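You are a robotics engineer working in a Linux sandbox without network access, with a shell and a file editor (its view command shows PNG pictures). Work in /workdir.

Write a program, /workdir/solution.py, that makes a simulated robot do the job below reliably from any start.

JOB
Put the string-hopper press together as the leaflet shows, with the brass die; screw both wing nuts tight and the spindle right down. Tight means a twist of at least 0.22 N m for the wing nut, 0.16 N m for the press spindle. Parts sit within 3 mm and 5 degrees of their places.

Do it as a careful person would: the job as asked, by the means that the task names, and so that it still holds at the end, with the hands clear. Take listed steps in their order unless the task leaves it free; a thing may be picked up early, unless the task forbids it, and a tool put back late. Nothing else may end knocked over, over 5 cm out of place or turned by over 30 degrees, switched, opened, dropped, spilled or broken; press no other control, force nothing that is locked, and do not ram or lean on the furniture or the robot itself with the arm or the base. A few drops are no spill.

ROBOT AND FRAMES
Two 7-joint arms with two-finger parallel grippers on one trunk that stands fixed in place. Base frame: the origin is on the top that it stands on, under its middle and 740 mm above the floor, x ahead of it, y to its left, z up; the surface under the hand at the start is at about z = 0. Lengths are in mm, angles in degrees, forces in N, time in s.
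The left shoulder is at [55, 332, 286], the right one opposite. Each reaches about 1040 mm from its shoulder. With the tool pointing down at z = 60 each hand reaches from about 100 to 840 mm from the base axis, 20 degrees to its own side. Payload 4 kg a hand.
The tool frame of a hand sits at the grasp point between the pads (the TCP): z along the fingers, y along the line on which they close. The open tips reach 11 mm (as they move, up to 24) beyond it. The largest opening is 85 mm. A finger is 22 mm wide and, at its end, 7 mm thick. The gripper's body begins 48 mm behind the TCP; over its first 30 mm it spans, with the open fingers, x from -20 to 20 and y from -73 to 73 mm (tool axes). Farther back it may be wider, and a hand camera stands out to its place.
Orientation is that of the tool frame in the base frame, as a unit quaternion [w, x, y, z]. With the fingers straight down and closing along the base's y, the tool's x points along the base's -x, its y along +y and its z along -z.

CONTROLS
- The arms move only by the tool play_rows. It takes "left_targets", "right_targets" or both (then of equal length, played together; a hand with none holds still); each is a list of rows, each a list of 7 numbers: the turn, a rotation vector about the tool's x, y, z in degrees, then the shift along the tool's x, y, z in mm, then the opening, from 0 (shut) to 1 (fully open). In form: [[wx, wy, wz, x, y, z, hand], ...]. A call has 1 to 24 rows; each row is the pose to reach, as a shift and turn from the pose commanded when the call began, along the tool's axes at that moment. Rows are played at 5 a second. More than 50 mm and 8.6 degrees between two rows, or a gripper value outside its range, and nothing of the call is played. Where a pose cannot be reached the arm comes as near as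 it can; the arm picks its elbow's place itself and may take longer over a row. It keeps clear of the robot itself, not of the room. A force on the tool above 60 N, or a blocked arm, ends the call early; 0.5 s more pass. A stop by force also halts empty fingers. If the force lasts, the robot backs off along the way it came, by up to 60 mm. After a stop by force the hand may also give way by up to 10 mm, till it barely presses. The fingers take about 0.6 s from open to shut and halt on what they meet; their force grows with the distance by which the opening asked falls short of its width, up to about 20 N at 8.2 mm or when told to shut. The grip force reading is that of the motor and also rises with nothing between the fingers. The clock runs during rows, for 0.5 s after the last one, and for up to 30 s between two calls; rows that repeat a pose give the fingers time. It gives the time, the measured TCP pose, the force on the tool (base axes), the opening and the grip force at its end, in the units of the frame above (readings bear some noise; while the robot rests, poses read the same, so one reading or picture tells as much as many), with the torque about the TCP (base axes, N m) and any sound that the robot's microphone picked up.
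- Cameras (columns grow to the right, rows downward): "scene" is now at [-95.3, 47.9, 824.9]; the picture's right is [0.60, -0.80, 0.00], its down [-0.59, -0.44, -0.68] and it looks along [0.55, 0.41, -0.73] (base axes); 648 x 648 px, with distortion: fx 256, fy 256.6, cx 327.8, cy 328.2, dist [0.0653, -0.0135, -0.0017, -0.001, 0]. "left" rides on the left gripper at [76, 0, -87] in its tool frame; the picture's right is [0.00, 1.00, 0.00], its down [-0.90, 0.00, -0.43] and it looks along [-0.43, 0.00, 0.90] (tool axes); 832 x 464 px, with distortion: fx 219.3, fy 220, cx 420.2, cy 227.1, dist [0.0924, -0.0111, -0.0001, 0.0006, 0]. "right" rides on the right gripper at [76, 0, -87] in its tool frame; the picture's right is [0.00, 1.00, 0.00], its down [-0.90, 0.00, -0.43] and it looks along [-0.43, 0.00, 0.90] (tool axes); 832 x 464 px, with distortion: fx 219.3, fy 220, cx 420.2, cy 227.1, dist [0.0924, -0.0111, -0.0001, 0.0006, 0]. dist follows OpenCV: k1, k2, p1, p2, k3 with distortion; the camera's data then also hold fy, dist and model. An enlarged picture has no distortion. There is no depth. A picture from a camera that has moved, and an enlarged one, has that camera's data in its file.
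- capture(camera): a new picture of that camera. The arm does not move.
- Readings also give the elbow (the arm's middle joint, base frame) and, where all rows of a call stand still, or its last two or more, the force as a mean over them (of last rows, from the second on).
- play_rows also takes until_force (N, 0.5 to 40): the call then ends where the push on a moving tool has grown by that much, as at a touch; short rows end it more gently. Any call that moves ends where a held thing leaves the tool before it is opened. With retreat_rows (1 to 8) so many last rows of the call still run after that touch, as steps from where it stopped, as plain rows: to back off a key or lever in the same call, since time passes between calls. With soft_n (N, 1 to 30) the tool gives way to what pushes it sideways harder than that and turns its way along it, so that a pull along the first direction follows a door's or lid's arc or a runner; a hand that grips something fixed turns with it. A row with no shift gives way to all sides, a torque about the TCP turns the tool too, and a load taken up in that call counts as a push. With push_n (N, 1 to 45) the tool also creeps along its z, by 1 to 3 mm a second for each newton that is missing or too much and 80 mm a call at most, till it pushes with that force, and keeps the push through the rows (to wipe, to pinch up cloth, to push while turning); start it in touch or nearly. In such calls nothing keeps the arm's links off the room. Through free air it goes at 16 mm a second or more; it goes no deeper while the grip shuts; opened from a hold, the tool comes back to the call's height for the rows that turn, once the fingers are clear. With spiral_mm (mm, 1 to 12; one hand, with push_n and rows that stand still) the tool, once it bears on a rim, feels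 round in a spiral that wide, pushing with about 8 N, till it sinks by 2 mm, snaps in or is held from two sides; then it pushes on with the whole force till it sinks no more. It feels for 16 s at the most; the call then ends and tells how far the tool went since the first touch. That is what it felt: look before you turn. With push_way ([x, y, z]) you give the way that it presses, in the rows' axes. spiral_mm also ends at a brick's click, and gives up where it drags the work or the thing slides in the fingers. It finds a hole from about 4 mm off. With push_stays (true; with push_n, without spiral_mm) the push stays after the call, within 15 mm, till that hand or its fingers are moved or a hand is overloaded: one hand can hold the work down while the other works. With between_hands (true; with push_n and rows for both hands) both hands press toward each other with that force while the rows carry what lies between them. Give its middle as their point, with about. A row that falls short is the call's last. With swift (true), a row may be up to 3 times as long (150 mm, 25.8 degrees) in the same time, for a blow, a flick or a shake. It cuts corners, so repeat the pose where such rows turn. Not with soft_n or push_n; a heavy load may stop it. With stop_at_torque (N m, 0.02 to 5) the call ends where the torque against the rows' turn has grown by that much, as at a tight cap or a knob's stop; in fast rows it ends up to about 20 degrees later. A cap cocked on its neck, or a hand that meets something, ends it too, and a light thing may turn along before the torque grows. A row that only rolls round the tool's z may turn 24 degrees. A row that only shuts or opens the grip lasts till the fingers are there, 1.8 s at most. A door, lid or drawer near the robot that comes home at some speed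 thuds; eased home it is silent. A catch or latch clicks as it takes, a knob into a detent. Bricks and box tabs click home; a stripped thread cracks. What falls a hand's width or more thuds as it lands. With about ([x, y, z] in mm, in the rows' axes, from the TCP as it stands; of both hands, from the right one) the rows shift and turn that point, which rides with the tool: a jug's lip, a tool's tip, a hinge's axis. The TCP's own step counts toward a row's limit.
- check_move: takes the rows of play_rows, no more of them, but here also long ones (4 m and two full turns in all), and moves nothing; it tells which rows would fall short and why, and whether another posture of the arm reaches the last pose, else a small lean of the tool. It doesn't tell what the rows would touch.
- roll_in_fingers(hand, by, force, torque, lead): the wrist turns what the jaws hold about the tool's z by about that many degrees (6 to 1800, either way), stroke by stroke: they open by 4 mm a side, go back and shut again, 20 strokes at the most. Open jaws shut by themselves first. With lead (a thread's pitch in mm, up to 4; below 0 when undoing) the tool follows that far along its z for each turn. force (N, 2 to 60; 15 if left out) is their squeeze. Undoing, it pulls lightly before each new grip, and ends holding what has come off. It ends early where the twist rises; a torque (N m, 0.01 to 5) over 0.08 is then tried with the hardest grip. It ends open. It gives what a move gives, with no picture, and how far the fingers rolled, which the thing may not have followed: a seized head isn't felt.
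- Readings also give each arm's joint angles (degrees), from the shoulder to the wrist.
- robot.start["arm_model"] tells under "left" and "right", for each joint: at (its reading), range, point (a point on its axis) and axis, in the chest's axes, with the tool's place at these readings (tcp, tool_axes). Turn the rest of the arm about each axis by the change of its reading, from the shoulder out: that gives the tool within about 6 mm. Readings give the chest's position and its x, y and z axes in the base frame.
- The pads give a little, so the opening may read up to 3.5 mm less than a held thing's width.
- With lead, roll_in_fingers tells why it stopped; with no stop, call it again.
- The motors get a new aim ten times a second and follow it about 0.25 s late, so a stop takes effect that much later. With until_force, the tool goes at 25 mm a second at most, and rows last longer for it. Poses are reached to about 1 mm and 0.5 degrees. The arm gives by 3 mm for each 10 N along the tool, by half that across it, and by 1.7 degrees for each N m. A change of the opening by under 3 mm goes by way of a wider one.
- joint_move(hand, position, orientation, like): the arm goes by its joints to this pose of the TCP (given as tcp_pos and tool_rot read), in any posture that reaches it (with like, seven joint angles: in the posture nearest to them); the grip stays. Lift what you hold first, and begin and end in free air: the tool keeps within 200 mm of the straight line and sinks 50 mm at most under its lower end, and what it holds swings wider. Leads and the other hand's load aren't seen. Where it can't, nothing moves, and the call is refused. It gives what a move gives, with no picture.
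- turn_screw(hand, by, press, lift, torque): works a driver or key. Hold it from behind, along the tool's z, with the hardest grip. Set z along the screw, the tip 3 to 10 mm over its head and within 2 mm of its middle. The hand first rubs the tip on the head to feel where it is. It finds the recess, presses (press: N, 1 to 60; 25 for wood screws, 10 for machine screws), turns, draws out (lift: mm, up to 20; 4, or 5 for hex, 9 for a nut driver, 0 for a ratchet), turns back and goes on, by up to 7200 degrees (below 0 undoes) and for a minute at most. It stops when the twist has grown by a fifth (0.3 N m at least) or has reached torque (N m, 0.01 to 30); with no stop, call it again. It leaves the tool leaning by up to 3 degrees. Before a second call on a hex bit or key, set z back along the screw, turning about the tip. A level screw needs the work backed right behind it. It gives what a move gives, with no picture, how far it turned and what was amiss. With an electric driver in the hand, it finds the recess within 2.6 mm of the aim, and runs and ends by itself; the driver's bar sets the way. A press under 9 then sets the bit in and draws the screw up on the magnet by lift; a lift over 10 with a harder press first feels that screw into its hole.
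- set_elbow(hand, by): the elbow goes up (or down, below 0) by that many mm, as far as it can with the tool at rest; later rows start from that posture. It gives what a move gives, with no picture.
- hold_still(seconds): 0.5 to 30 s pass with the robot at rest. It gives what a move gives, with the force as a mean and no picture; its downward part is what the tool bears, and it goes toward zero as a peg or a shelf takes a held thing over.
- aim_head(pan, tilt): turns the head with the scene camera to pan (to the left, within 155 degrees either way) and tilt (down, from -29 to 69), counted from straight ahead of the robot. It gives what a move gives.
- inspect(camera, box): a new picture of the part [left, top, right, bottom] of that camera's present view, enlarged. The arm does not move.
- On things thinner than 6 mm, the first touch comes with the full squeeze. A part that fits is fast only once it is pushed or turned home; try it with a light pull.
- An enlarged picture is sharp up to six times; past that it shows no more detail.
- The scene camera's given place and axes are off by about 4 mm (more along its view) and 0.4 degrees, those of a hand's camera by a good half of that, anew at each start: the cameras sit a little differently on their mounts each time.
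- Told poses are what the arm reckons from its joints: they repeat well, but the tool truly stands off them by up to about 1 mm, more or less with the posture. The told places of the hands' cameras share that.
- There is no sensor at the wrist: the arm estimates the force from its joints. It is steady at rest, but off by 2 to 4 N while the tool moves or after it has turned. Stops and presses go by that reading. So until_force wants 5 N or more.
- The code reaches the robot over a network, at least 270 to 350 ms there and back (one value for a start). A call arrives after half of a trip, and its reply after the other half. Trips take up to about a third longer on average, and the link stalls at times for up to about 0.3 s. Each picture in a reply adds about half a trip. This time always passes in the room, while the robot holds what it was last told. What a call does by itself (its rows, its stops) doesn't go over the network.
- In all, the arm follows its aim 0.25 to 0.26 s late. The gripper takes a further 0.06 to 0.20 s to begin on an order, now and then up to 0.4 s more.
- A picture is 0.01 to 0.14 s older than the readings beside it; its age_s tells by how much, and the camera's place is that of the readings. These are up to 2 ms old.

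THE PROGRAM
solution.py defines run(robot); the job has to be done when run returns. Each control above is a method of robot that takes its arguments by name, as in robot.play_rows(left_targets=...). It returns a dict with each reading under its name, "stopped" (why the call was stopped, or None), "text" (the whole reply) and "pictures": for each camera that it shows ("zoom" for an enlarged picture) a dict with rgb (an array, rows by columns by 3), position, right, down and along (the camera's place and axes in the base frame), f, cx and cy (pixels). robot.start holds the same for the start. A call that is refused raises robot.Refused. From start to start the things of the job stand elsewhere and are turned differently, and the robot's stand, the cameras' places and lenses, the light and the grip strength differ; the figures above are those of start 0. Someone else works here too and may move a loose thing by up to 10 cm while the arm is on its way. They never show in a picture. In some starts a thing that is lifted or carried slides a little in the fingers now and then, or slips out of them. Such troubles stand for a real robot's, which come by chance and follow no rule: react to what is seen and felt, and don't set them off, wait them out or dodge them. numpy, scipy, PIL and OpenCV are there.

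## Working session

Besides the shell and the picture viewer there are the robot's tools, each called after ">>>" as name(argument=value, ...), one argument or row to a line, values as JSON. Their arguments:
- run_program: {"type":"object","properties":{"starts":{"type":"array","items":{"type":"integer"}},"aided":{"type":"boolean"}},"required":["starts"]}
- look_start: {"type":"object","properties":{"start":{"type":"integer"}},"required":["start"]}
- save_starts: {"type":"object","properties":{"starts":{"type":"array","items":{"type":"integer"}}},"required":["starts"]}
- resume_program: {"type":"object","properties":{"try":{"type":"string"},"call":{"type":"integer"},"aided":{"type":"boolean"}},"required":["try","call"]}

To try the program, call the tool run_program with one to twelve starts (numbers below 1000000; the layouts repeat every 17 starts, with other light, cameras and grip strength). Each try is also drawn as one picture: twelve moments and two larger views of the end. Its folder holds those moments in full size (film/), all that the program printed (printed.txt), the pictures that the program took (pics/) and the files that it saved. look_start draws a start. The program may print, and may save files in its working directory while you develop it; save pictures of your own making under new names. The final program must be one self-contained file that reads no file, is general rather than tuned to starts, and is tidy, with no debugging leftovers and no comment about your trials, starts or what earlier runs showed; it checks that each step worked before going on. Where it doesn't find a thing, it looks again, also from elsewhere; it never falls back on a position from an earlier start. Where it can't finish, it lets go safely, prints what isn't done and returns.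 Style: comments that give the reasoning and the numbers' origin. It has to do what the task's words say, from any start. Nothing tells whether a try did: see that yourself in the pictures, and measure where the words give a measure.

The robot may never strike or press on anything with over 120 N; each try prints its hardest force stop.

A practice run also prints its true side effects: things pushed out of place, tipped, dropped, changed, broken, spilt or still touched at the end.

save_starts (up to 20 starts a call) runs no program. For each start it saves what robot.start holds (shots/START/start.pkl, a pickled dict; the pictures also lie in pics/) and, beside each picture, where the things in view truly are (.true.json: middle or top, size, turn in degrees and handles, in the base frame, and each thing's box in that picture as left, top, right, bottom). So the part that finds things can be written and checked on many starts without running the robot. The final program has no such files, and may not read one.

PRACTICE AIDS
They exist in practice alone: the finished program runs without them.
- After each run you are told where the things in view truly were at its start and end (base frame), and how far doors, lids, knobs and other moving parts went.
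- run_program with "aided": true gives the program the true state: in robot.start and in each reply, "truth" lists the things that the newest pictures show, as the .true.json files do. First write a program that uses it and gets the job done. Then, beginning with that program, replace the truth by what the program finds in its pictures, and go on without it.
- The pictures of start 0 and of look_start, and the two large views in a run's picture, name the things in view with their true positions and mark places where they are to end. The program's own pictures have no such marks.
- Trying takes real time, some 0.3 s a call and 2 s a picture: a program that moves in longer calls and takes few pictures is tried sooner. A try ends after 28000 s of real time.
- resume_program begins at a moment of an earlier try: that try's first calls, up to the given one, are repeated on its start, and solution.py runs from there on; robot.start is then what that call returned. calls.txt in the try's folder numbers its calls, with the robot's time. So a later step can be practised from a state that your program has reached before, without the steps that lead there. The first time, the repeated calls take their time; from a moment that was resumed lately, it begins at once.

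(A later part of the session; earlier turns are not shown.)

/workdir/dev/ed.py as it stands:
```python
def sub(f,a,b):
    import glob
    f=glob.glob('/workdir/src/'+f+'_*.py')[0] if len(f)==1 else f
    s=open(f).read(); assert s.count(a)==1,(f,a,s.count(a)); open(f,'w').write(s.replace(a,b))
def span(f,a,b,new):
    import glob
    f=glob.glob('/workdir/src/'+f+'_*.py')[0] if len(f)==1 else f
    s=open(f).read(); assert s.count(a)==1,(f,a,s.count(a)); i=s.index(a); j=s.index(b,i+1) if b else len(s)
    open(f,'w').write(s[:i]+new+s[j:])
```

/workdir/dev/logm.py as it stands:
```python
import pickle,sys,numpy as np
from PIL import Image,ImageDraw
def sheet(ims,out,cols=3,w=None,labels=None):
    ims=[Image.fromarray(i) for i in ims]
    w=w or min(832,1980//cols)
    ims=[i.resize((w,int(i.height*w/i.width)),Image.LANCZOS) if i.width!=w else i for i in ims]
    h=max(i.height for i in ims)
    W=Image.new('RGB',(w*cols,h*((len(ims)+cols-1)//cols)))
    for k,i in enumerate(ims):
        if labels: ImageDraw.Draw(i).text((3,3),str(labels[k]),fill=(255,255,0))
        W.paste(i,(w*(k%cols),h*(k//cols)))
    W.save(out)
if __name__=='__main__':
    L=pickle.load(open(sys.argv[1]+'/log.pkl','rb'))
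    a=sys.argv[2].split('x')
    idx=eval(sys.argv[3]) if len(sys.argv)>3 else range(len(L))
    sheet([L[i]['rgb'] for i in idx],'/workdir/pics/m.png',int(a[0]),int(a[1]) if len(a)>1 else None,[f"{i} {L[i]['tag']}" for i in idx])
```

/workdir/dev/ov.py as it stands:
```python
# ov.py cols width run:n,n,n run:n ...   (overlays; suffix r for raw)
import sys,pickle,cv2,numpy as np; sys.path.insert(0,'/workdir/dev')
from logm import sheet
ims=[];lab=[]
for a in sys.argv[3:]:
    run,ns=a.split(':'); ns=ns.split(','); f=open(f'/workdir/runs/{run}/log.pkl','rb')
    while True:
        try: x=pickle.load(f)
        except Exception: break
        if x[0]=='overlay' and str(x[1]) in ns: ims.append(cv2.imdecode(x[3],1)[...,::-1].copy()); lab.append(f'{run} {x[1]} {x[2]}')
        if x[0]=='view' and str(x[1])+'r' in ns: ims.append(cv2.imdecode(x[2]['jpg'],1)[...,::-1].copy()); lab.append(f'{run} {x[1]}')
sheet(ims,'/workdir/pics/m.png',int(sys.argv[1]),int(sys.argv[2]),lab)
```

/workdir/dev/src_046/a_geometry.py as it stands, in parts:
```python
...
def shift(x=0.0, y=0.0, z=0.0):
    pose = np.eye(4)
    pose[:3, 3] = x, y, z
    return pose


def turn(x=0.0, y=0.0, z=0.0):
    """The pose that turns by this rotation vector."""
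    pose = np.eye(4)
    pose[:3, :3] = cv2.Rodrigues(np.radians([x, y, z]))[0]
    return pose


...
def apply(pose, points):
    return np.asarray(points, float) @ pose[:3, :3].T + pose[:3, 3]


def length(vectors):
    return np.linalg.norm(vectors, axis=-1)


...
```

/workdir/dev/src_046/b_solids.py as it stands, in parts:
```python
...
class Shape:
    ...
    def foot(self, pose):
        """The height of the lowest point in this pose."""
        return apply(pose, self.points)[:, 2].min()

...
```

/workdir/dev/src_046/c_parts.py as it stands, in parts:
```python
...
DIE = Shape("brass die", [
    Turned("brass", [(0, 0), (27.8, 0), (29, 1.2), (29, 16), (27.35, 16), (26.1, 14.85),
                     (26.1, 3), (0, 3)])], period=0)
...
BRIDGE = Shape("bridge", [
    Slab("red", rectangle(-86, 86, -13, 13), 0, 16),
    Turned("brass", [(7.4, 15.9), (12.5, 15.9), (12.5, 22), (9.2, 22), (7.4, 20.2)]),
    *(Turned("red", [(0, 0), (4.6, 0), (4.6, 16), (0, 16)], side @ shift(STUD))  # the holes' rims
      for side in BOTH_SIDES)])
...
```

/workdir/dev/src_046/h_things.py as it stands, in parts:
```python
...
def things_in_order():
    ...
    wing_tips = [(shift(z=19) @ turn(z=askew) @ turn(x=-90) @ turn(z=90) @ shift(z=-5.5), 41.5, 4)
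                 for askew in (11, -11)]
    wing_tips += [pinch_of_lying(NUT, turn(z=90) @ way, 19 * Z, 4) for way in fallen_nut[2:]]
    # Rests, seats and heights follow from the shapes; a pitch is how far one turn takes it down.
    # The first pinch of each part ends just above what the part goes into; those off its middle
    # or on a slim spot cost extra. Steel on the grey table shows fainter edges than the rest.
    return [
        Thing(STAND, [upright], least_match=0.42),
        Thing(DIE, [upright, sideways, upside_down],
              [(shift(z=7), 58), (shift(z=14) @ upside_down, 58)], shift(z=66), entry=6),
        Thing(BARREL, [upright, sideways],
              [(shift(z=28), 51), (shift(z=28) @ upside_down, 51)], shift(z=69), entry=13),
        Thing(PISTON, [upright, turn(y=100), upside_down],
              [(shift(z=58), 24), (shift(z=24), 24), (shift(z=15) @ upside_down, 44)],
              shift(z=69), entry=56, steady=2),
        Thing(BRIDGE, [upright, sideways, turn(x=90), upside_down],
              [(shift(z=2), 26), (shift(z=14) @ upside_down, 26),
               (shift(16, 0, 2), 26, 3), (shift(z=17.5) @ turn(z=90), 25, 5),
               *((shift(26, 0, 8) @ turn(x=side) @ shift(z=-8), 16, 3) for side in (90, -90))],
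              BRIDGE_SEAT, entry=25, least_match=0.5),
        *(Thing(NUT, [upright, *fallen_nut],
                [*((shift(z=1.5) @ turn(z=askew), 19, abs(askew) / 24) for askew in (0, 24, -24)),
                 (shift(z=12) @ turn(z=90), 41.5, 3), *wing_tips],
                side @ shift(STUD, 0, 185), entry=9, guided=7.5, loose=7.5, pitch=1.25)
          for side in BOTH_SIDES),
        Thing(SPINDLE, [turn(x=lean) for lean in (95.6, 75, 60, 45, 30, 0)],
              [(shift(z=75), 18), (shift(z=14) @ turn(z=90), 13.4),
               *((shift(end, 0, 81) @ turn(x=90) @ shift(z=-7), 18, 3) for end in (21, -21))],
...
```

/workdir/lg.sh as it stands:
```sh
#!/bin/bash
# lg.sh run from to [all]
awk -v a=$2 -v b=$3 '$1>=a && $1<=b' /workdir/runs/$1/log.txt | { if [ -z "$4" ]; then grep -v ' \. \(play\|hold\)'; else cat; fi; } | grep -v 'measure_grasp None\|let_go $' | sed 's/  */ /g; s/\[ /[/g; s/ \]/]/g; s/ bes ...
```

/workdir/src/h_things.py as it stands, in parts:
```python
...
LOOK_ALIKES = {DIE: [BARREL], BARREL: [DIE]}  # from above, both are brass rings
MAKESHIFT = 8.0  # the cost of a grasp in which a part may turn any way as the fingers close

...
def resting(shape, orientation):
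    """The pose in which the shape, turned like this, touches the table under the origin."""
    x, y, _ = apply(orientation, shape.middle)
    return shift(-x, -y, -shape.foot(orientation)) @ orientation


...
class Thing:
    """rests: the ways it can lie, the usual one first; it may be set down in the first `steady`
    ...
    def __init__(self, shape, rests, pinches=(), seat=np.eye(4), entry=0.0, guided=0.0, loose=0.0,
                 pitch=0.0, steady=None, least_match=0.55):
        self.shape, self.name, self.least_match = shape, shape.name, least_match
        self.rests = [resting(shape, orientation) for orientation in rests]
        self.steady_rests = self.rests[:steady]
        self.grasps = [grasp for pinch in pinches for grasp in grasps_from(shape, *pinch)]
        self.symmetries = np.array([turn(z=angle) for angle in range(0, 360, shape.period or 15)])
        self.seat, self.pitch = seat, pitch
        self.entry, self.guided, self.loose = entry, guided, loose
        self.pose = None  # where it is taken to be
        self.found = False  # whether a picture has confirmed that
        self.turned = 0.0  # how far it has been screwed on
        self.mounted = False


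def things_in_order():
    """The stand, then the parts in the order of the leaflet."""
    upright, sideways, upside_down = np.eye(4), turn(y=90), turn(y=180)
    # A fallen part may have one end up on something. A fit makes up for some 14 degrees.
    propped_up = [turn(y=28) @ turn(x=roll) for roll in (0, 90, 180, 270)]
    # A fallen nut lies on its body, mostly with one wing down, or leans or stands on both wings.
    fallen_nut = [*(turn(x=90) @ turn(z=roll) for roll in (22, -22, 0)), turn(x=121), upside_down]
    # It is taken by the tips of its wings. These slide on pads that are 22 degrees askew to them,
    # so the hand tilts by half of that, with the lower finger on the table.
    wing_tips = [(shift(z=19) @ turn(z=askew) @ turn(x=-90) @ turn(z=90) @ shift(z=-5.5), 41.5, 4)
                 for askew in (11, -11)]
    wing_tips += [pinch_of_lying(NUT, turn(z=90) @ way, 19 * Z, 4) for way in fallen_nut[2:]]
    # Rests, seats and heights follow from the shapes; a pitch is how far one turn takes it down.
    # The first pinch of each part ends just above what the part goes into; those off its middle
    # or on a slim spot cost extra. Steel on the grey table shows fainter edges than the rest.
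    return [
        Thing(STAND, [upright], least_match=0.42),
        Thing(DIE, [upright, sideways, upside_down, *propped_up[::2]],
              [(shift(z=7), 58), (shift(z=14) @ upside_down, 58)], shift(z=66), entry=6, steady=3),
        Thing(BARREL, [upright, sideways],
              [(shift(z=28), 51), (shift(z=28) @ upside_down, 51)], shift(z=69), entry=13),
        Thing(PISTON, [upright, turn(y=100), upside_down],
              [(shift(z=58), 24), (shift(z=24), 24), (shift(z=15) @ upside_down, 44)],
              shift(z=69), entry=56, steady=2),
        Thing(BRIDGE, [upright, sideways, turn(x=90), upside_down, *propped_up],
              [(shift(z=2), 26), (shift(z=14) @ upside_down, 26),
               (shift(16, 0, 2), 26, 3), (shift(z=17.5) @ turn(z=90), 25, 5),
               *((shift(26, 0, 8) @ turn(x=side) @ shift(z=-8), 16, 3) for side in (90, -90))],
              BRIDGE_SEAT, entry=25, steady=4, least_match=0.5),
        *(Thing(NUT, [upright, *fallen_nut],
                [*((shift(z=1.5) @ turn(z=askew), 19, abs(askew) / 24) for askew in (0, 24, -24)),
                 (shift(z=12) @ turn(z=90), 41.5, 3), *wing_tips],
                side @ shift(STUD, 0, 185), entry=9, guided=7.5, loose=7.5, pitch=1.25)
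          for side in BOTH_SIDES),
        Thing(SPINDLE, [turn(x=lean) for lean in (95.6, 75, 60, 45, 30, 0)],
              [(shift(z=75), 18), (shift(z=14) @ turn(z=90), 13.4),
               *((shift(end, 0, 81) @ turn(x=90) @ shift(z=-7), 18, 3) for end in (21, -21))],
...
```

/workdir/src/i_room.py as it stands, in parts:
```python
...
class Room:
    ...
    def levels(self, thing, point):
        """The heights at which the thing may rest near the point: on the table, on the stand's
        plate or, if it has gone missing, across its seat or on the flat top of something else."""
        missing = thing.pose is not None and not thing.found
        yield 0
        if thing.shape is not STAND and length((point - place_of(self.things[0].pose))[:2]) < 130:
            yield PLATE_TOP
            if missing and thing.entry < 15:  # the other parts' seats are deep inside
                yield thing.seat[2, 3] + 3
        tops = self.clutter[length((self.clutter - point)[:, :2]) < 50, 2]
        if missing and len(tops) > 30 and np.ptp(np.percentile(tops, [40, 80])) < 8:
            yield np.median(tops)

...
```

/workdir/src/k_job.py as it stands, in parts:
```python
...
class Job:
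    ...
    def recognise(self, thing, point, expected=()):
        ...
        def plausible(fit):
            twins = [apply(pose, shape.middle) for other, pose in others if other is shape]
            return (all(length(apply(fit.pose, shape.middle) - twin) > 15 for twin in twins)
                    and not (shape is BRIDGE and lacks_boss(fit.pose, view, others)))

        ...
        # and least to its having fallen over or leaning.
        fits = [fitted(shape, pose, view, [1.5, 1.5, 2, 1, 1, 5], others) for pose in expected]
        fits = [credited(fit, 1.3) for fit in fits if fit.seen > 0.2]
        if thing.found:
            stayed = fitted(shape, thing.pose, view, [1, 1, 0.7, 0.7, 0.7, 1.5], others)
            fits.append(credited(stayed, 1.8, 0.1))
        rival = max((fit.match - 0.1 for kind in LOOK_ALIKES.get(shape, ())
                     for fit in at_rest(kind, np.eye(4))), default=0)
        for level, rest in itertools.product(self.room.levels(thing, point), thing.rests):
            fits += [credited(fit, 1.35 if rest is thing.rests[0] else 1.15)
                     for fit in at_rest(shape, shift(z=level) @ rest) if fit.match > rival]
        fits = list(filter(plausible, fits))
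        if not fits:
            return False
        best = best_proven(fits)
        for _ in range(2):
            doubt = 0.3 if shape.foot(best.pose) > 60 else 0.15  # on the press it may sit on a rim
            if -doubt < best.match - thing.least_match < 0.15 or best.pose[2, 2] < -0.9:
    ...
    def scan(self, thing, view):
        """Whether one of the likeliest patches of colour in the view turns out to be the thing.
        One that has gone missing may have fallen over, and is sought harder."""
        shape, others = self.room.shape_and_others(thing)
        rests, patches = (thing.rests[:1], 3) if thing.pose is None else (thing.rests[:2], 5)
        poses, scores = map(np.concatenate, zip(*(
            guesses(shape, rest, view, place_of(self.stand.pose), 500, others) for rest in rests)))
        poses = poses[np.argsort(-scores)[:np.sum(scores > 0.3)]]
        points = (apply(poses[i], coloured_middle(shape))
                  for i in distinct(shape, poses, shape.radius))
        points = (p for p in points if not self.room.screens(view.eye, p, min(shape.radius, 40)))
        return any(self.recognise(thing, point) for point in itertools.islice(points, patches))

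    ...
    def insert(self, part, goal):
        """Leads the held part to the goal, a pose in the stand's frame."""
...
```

View /workdir/pics/m.png

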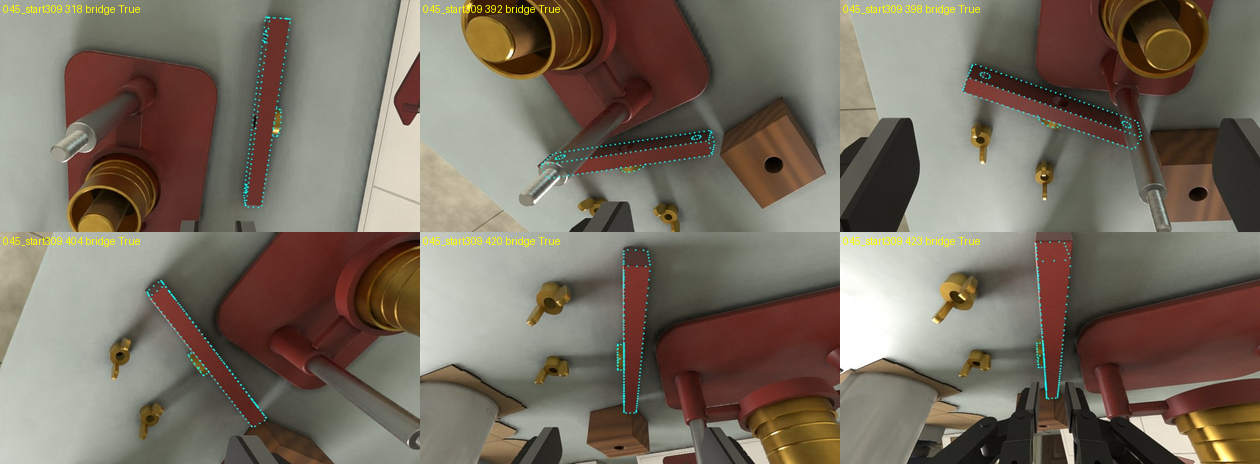

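```bash
cd /workdir && grep -v "start114" /tmp/rb.txt; pkill -f r1.py; python3 - <<'EOF'
import sys; sys.path.insert(0,'dev')
from ed import sub
sub('k',"""        def plausible(fit):
            twins = [apply(pose, shape.middle) for other, pose in others if other is shape]
            return (all(length(apply(fit.pose, shape.middle) - twin) > 15 for twin in twins)
""","""        def plausible(fit):  # not sunk into the table, not the other nut, not the wrong way round
            twins = [apply(pose, shape.middle) for other, pose in others if other is shape]
            return (shape.foot(fit.pose) > -6
                    and all(length(apply(fit.pose, shape.middle) - twin) > 15 for twin in twins)
""")
EOF
(python3 dev/r1.py "049_start3[2]*" > /tmp/ra.txt 2>&1 &) ; timeout 570 sh -c 'python3 dev/r1.py 045_start309 bridge; python3 dev/r1.py "049_start31[34]"'; cat /tmp/ra.txt
```

```text
45_start309 318 bridge look True -> True [-0.4 12.  54. ] 90 82
45_start309 392 bridge look True -> False
45_start309 404 bridge look True -> False
45_start309 420 bridge look True -> True [ 1.5 -2.  -3.1] 90 90
45_start309 423 bridge look True -> True [ 2.9 -8.4 -3.8] 90 86
45_start309 443 bridge look True -> True [ 3.4 -0.3  0.6] 0 2
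15 calls
49_start313 672 spindle scan False -> True [159.8 -77.3  32.2] 96 54
49_start314 168 barrel look False -> True [ -7.5 -22.3 -17.3] 29 0
49_start314 183 barrel scan True -> False
49_start314 237 piston scan True -> True [-1.1  1.  -5.4] 100 101
180 calls
49_start320 24 bridge scan False -> True [ 324.4 -310.8   38.6] 0 94
49_start321 45 bridge scan True -> False
```

```bash
cd /workdir; cat /tmp/ra.txt; pkill -f r1.py; python3 - <<'EOF'
import sys; sys.path.insert(0,'dev')
from ed import sub
sub('h',"""        Thing(DIE, [upright, sideways, upside_down, *propped_up[::2]],
              [(shift(z=7), 58), (shift(z=14) @ upside_down, 58)], shift(z=66), entry=6, steady=3),
""","""        Thing(DIE, [upright, sideways, upside_down],
              [(shift(z=7), 58), (shift(z=14) @ upside_down, 58)], shift(z=66), entry=6),
""")
sub('h',"""        Thing(BRIDGE, [upright, sideways, turn(x=90), upside_down, *propped_up],
""","""        Thing(BRIDGE, [upright, sideways, turn(x=90), upside_down],
""")
sub('h',"BRIDGE_SEAT, entry=25, steady=4, least_match=0.5),","BRIDGE_SEAT, entry=25, least_match=0.5),")
sub('h',"""    # A fallen part may have one end up on something. A fit makes up for some 14 degrees.
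    propped_up = [turn(y=28) @ turn(x=roll) for roll in (0, 90, 180, 270)]
""","")
sub('h',"""MAKESHIFT = 8.0""","""# A flat part may fall with one end up on something. Fits make up for 14 degrees more or less.
PROPPED_UP = {shape: [turn(y=28) @ turn(x=roll) for roll in range(0, 360, step)]
              for shape, step in ((DIE, 180), (BRIDGE, 90))}
MAKESHIFT = 8.0""")
sub('h',"""        self.mounted = False

""","""        self.mounted = False

    @property
    def missing(self):
        \"\"\"Whether it has been seen before, and may have fallen or been moved since.\"\"\"
        return self.pose is not None and not self.found

    def possible_rests(self):
        propped_up = PROPPED_UP.get(self.shape, []) if self.missing else []
        return self.rests + [resting(self.shape, orientation) for orientation in propped_up]

""")
sub('k',"""        for level, rest in itertools.product(self.room.levels(thing, point), thing.rests):
""","""        levels = self.room.levels(thing, point)
        for level, rest in itertools.product(levels, thing.possible_rests()):
""")
sub('k',"""(thing.rests[:1], 3) if thing.pose is None else (thing.rests[:2], 5)""","""(thing.rests[:2], 5) if thing.missing else (thing.rests[:1], 3)""")
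sub('i',"""        missing = thing.pose is not None and not thing.found
""","")
sub('i',"if missing and thing.entry","if thing.missing and thing.entry")
sub('i',"if missing and len(tops)","if thing.missing and len(tops)")
EOF
cat src/*.py | awk 'length>100'; diff -r dev/src_046 src; (python3 dev/r1.py "049_start32[01]" > /tmp/ra.txt 2>&1 &) ; python3 dev/r1.py 049_start313 spindle "[672]"; python3 dev/ov.py 2 500 049_start313:672; ./lg.sh 049_start314 163 186 | grep "recognise\|PRINT" | cut -c1-170
```

```text
49_start320 24 bridge scan False -> True [ 324.4 -310.8   38.6] 0 94
49_start321 45 bridge scan True -> False
49_start321 761 spindle look False -> True [-1.3  3.3  0.4] 0 5
49_start323 23 wing nut scan True -> True [2.9 2.1 0.1] 0 0
49_start323 25 wing nut scan True -> True [ 3.6  1.7 -0.1] 0 0
49_start323 94 brass die look False -> True [3.7 1.  6.6] 0 4
49_start323 198 piston scan True -> False
49_start323 283 bridge look True -> True [-4.9  3.9  9.1] 0 75
49_start323 673 spindle scan True -> True [2.7 2.7 1.7] 96 97
49_start323 721 spindle look True -> True [33.   8.7 29.4] 93 13
49_start325 21 bridge scan True -> True [ 3.  -1.7 -0.2] 0 0
49_start325 22 wing nut scan True -> True [ 3.1 -1.4  0.3] 0 0
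49_start325 23 wing nut scan True -> True [ 3.2 -1.   0.2] 0 0
49_start325 52 spindle scan True -> True [ 1.8 -2.7 -0.3] 96 95
49_start325 284 barrel look True -> True None 0 0
49_start325 293 barrel look True -> True None 0 0
49_start325 296 barrel look True -> True None 0 1
49_start325 314 barrel look True -> True [1.6 0.1 0.3] 180 0
diff -r dev/src_046/h_things.py src/h_things.py
8a9,11
> # A flat part may fall with one end up on something. Fits make up for 14 degrees more or less.
> PROPPED_UP = {shape: [turn(y=28) @ turn(x=roll) for roll in range(0, 360, step)]
>               for shape, step in ((DIE, 180), (BRIDGE, 90))}
53c56
<     ends = spread_out(shape.points, int(shape.radius / 16))[:3].reshape(-1, 3)
---
>     ends = spread_out(shape.points, 3 if shape.radius > 50 else 2)
80a84,92
> 
>     @property
>     def missing(self):
>         """Whether it has been seen before, and may have fallen or been moved since."""
>         return self.pose is not None and not self.found
> 
>     def possible_rests(self):
>         propped_up = PROPPED_UP.get(self.shape, []) if self.missing else []
>         return self.rests + [resting(self.shape, orientation) for orientation in propped_up]
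diff -r dev/src_046/i_room.py src/i_room.py
115c115
<         plate or, if it has gone missing, on the flat top of what else stands there."""
---
>         plate or, if it has gone missing, across its seat or on the flat top of something else."""
118a119,120
>             if thing.missing and thing.entry < 15:  # the other parts' seats are deep inside
>                 yield thing.seat[2, 3] + 3
120,121c122
<         flat = len(tops) > 30 and np.ptp(np.percentile(tops, [40, 80])) < 8
<         if flat and thing.pose is not None and not thing.found:
---
>         if thing.missing and len(tops) > 30 and np.ptp(np.percentile(tops, [40, 80])) < 8:
diff -r dev/src_046/k_job.py src/k_job.py
109,111c109,113
<         def is_its_twin(fit):
<             return any(length(apply(fit.pose, shape.middle) - apply(pose, shape.middle)) <= 15
<                        for other, pose in others if other is shape)
---
>         def plausible(fit):  # not sunk into the table, not the other nut, not the wrong way round
>             twins = [apply(pose, shape.middle) for other, pose in others if other is shape]
>             return (shape.foot(fit.pose) > -6
>                     and all(length(apply(fit.pose, shape.middle) - twin) > 15 for twin in twins)
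>                     and not (shape is BRIDGE and lacks_boss(fit.pose, view, others)))
122c124,125
<         for level, rest in itertools.product(self.room.levels(thing, point), thing.rests):
---
>         levels = self.room.levels(thing, point)
>         for level, rest in itertools.product(levels, thing.possible_rests()):
125,126c128
<         fits = [fit for fit in fits if not is_its_twin(fit)
<                 and not (shape is BRIDGE and lacks_boss(fit.pose, view, others))]
---
>         fits = list(filter(plausible, fits))
134c136,137
<                 best = best_proven([best, *(credited(fit, 1.1) for fit in leaning)])
---
>                 leaning = [credited(fit, 1.1) for fit in leaning if plausible(fit)]
>                 best = best_proven([best, *leaning])
145c148
<         rests, patches = (thing.rests[:1], 3) if thing.pose is None else (thing.rests[:2], 5)
---
>         rests, patches = (thing.rests[:2], 5) if thing.missing else (thing.rests[:1], 3)
49_start313 672 spindle scan False -> True [159.8 -77.3  32.2] 96 54
1 calls
 163 253.3 PRINT barrel: TESTDROP; trying again
 168 259.0 recognise -> barrel False [377.5 598.1 61.3] h0.0 l1.2 m0.72 s0.80 p228 n32 | true [384. 620. 106.] y-58.0 t29 err [-7. -22.1 -16.7]
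 174 267.2 recognise -> barrel False [363.3 592.7 58.] h0.1 l2.5 m0.48 s0.86 p121 n32 | true [384. 620. 106.] y-58.0 t29 err [-21.5 -28.2 -20.1]
 181 276.2 recognise -> barrel False [388.3 592.6 103.2] h-68.5 l95.9 m0.30 s0.99 p22 n30 | true [384. 620. 106.] y-58.0 t29 err [-2.1 -0.3 -5.7]
 183 276.2 recognise -> barrel True [376.2 608.4 81.2] h118.6 l29.1 m0.82 s0.98 p305 n30 | true [384. 620. 106.] y-58.0 t29 err [-0.1 -0.4 -0.4]
```

View /workdir/pics/m.png

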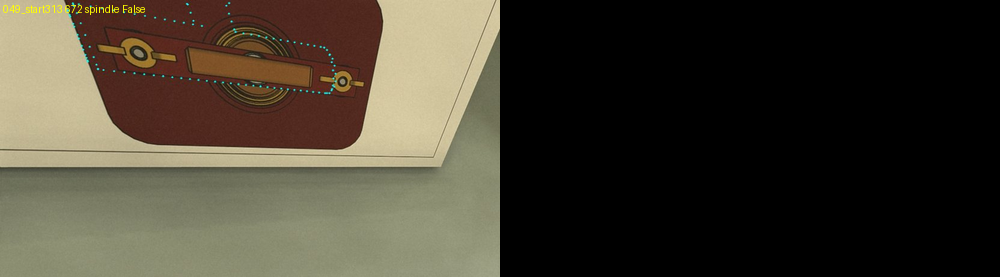

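```bash
cd /workdir && sleep 150; cat /tmp/ra.txt; cat src/*.py > solution.py && python3 -c "import solution" && python3 -m pyflakes solution.py 2>&1 | head -3; cp solution.py dev/clean_051.py; cp -r src dev/src_051; grep -c "" solution.py; grep -n -i "harness\|TESTDROP\|open(\|pickle" solution.py
```

```text
49_start321 45 bridge scan True -> True [ 0.7 -1.6 -4. ] 0 0
python3.13: No module named pyflakes
1878
```

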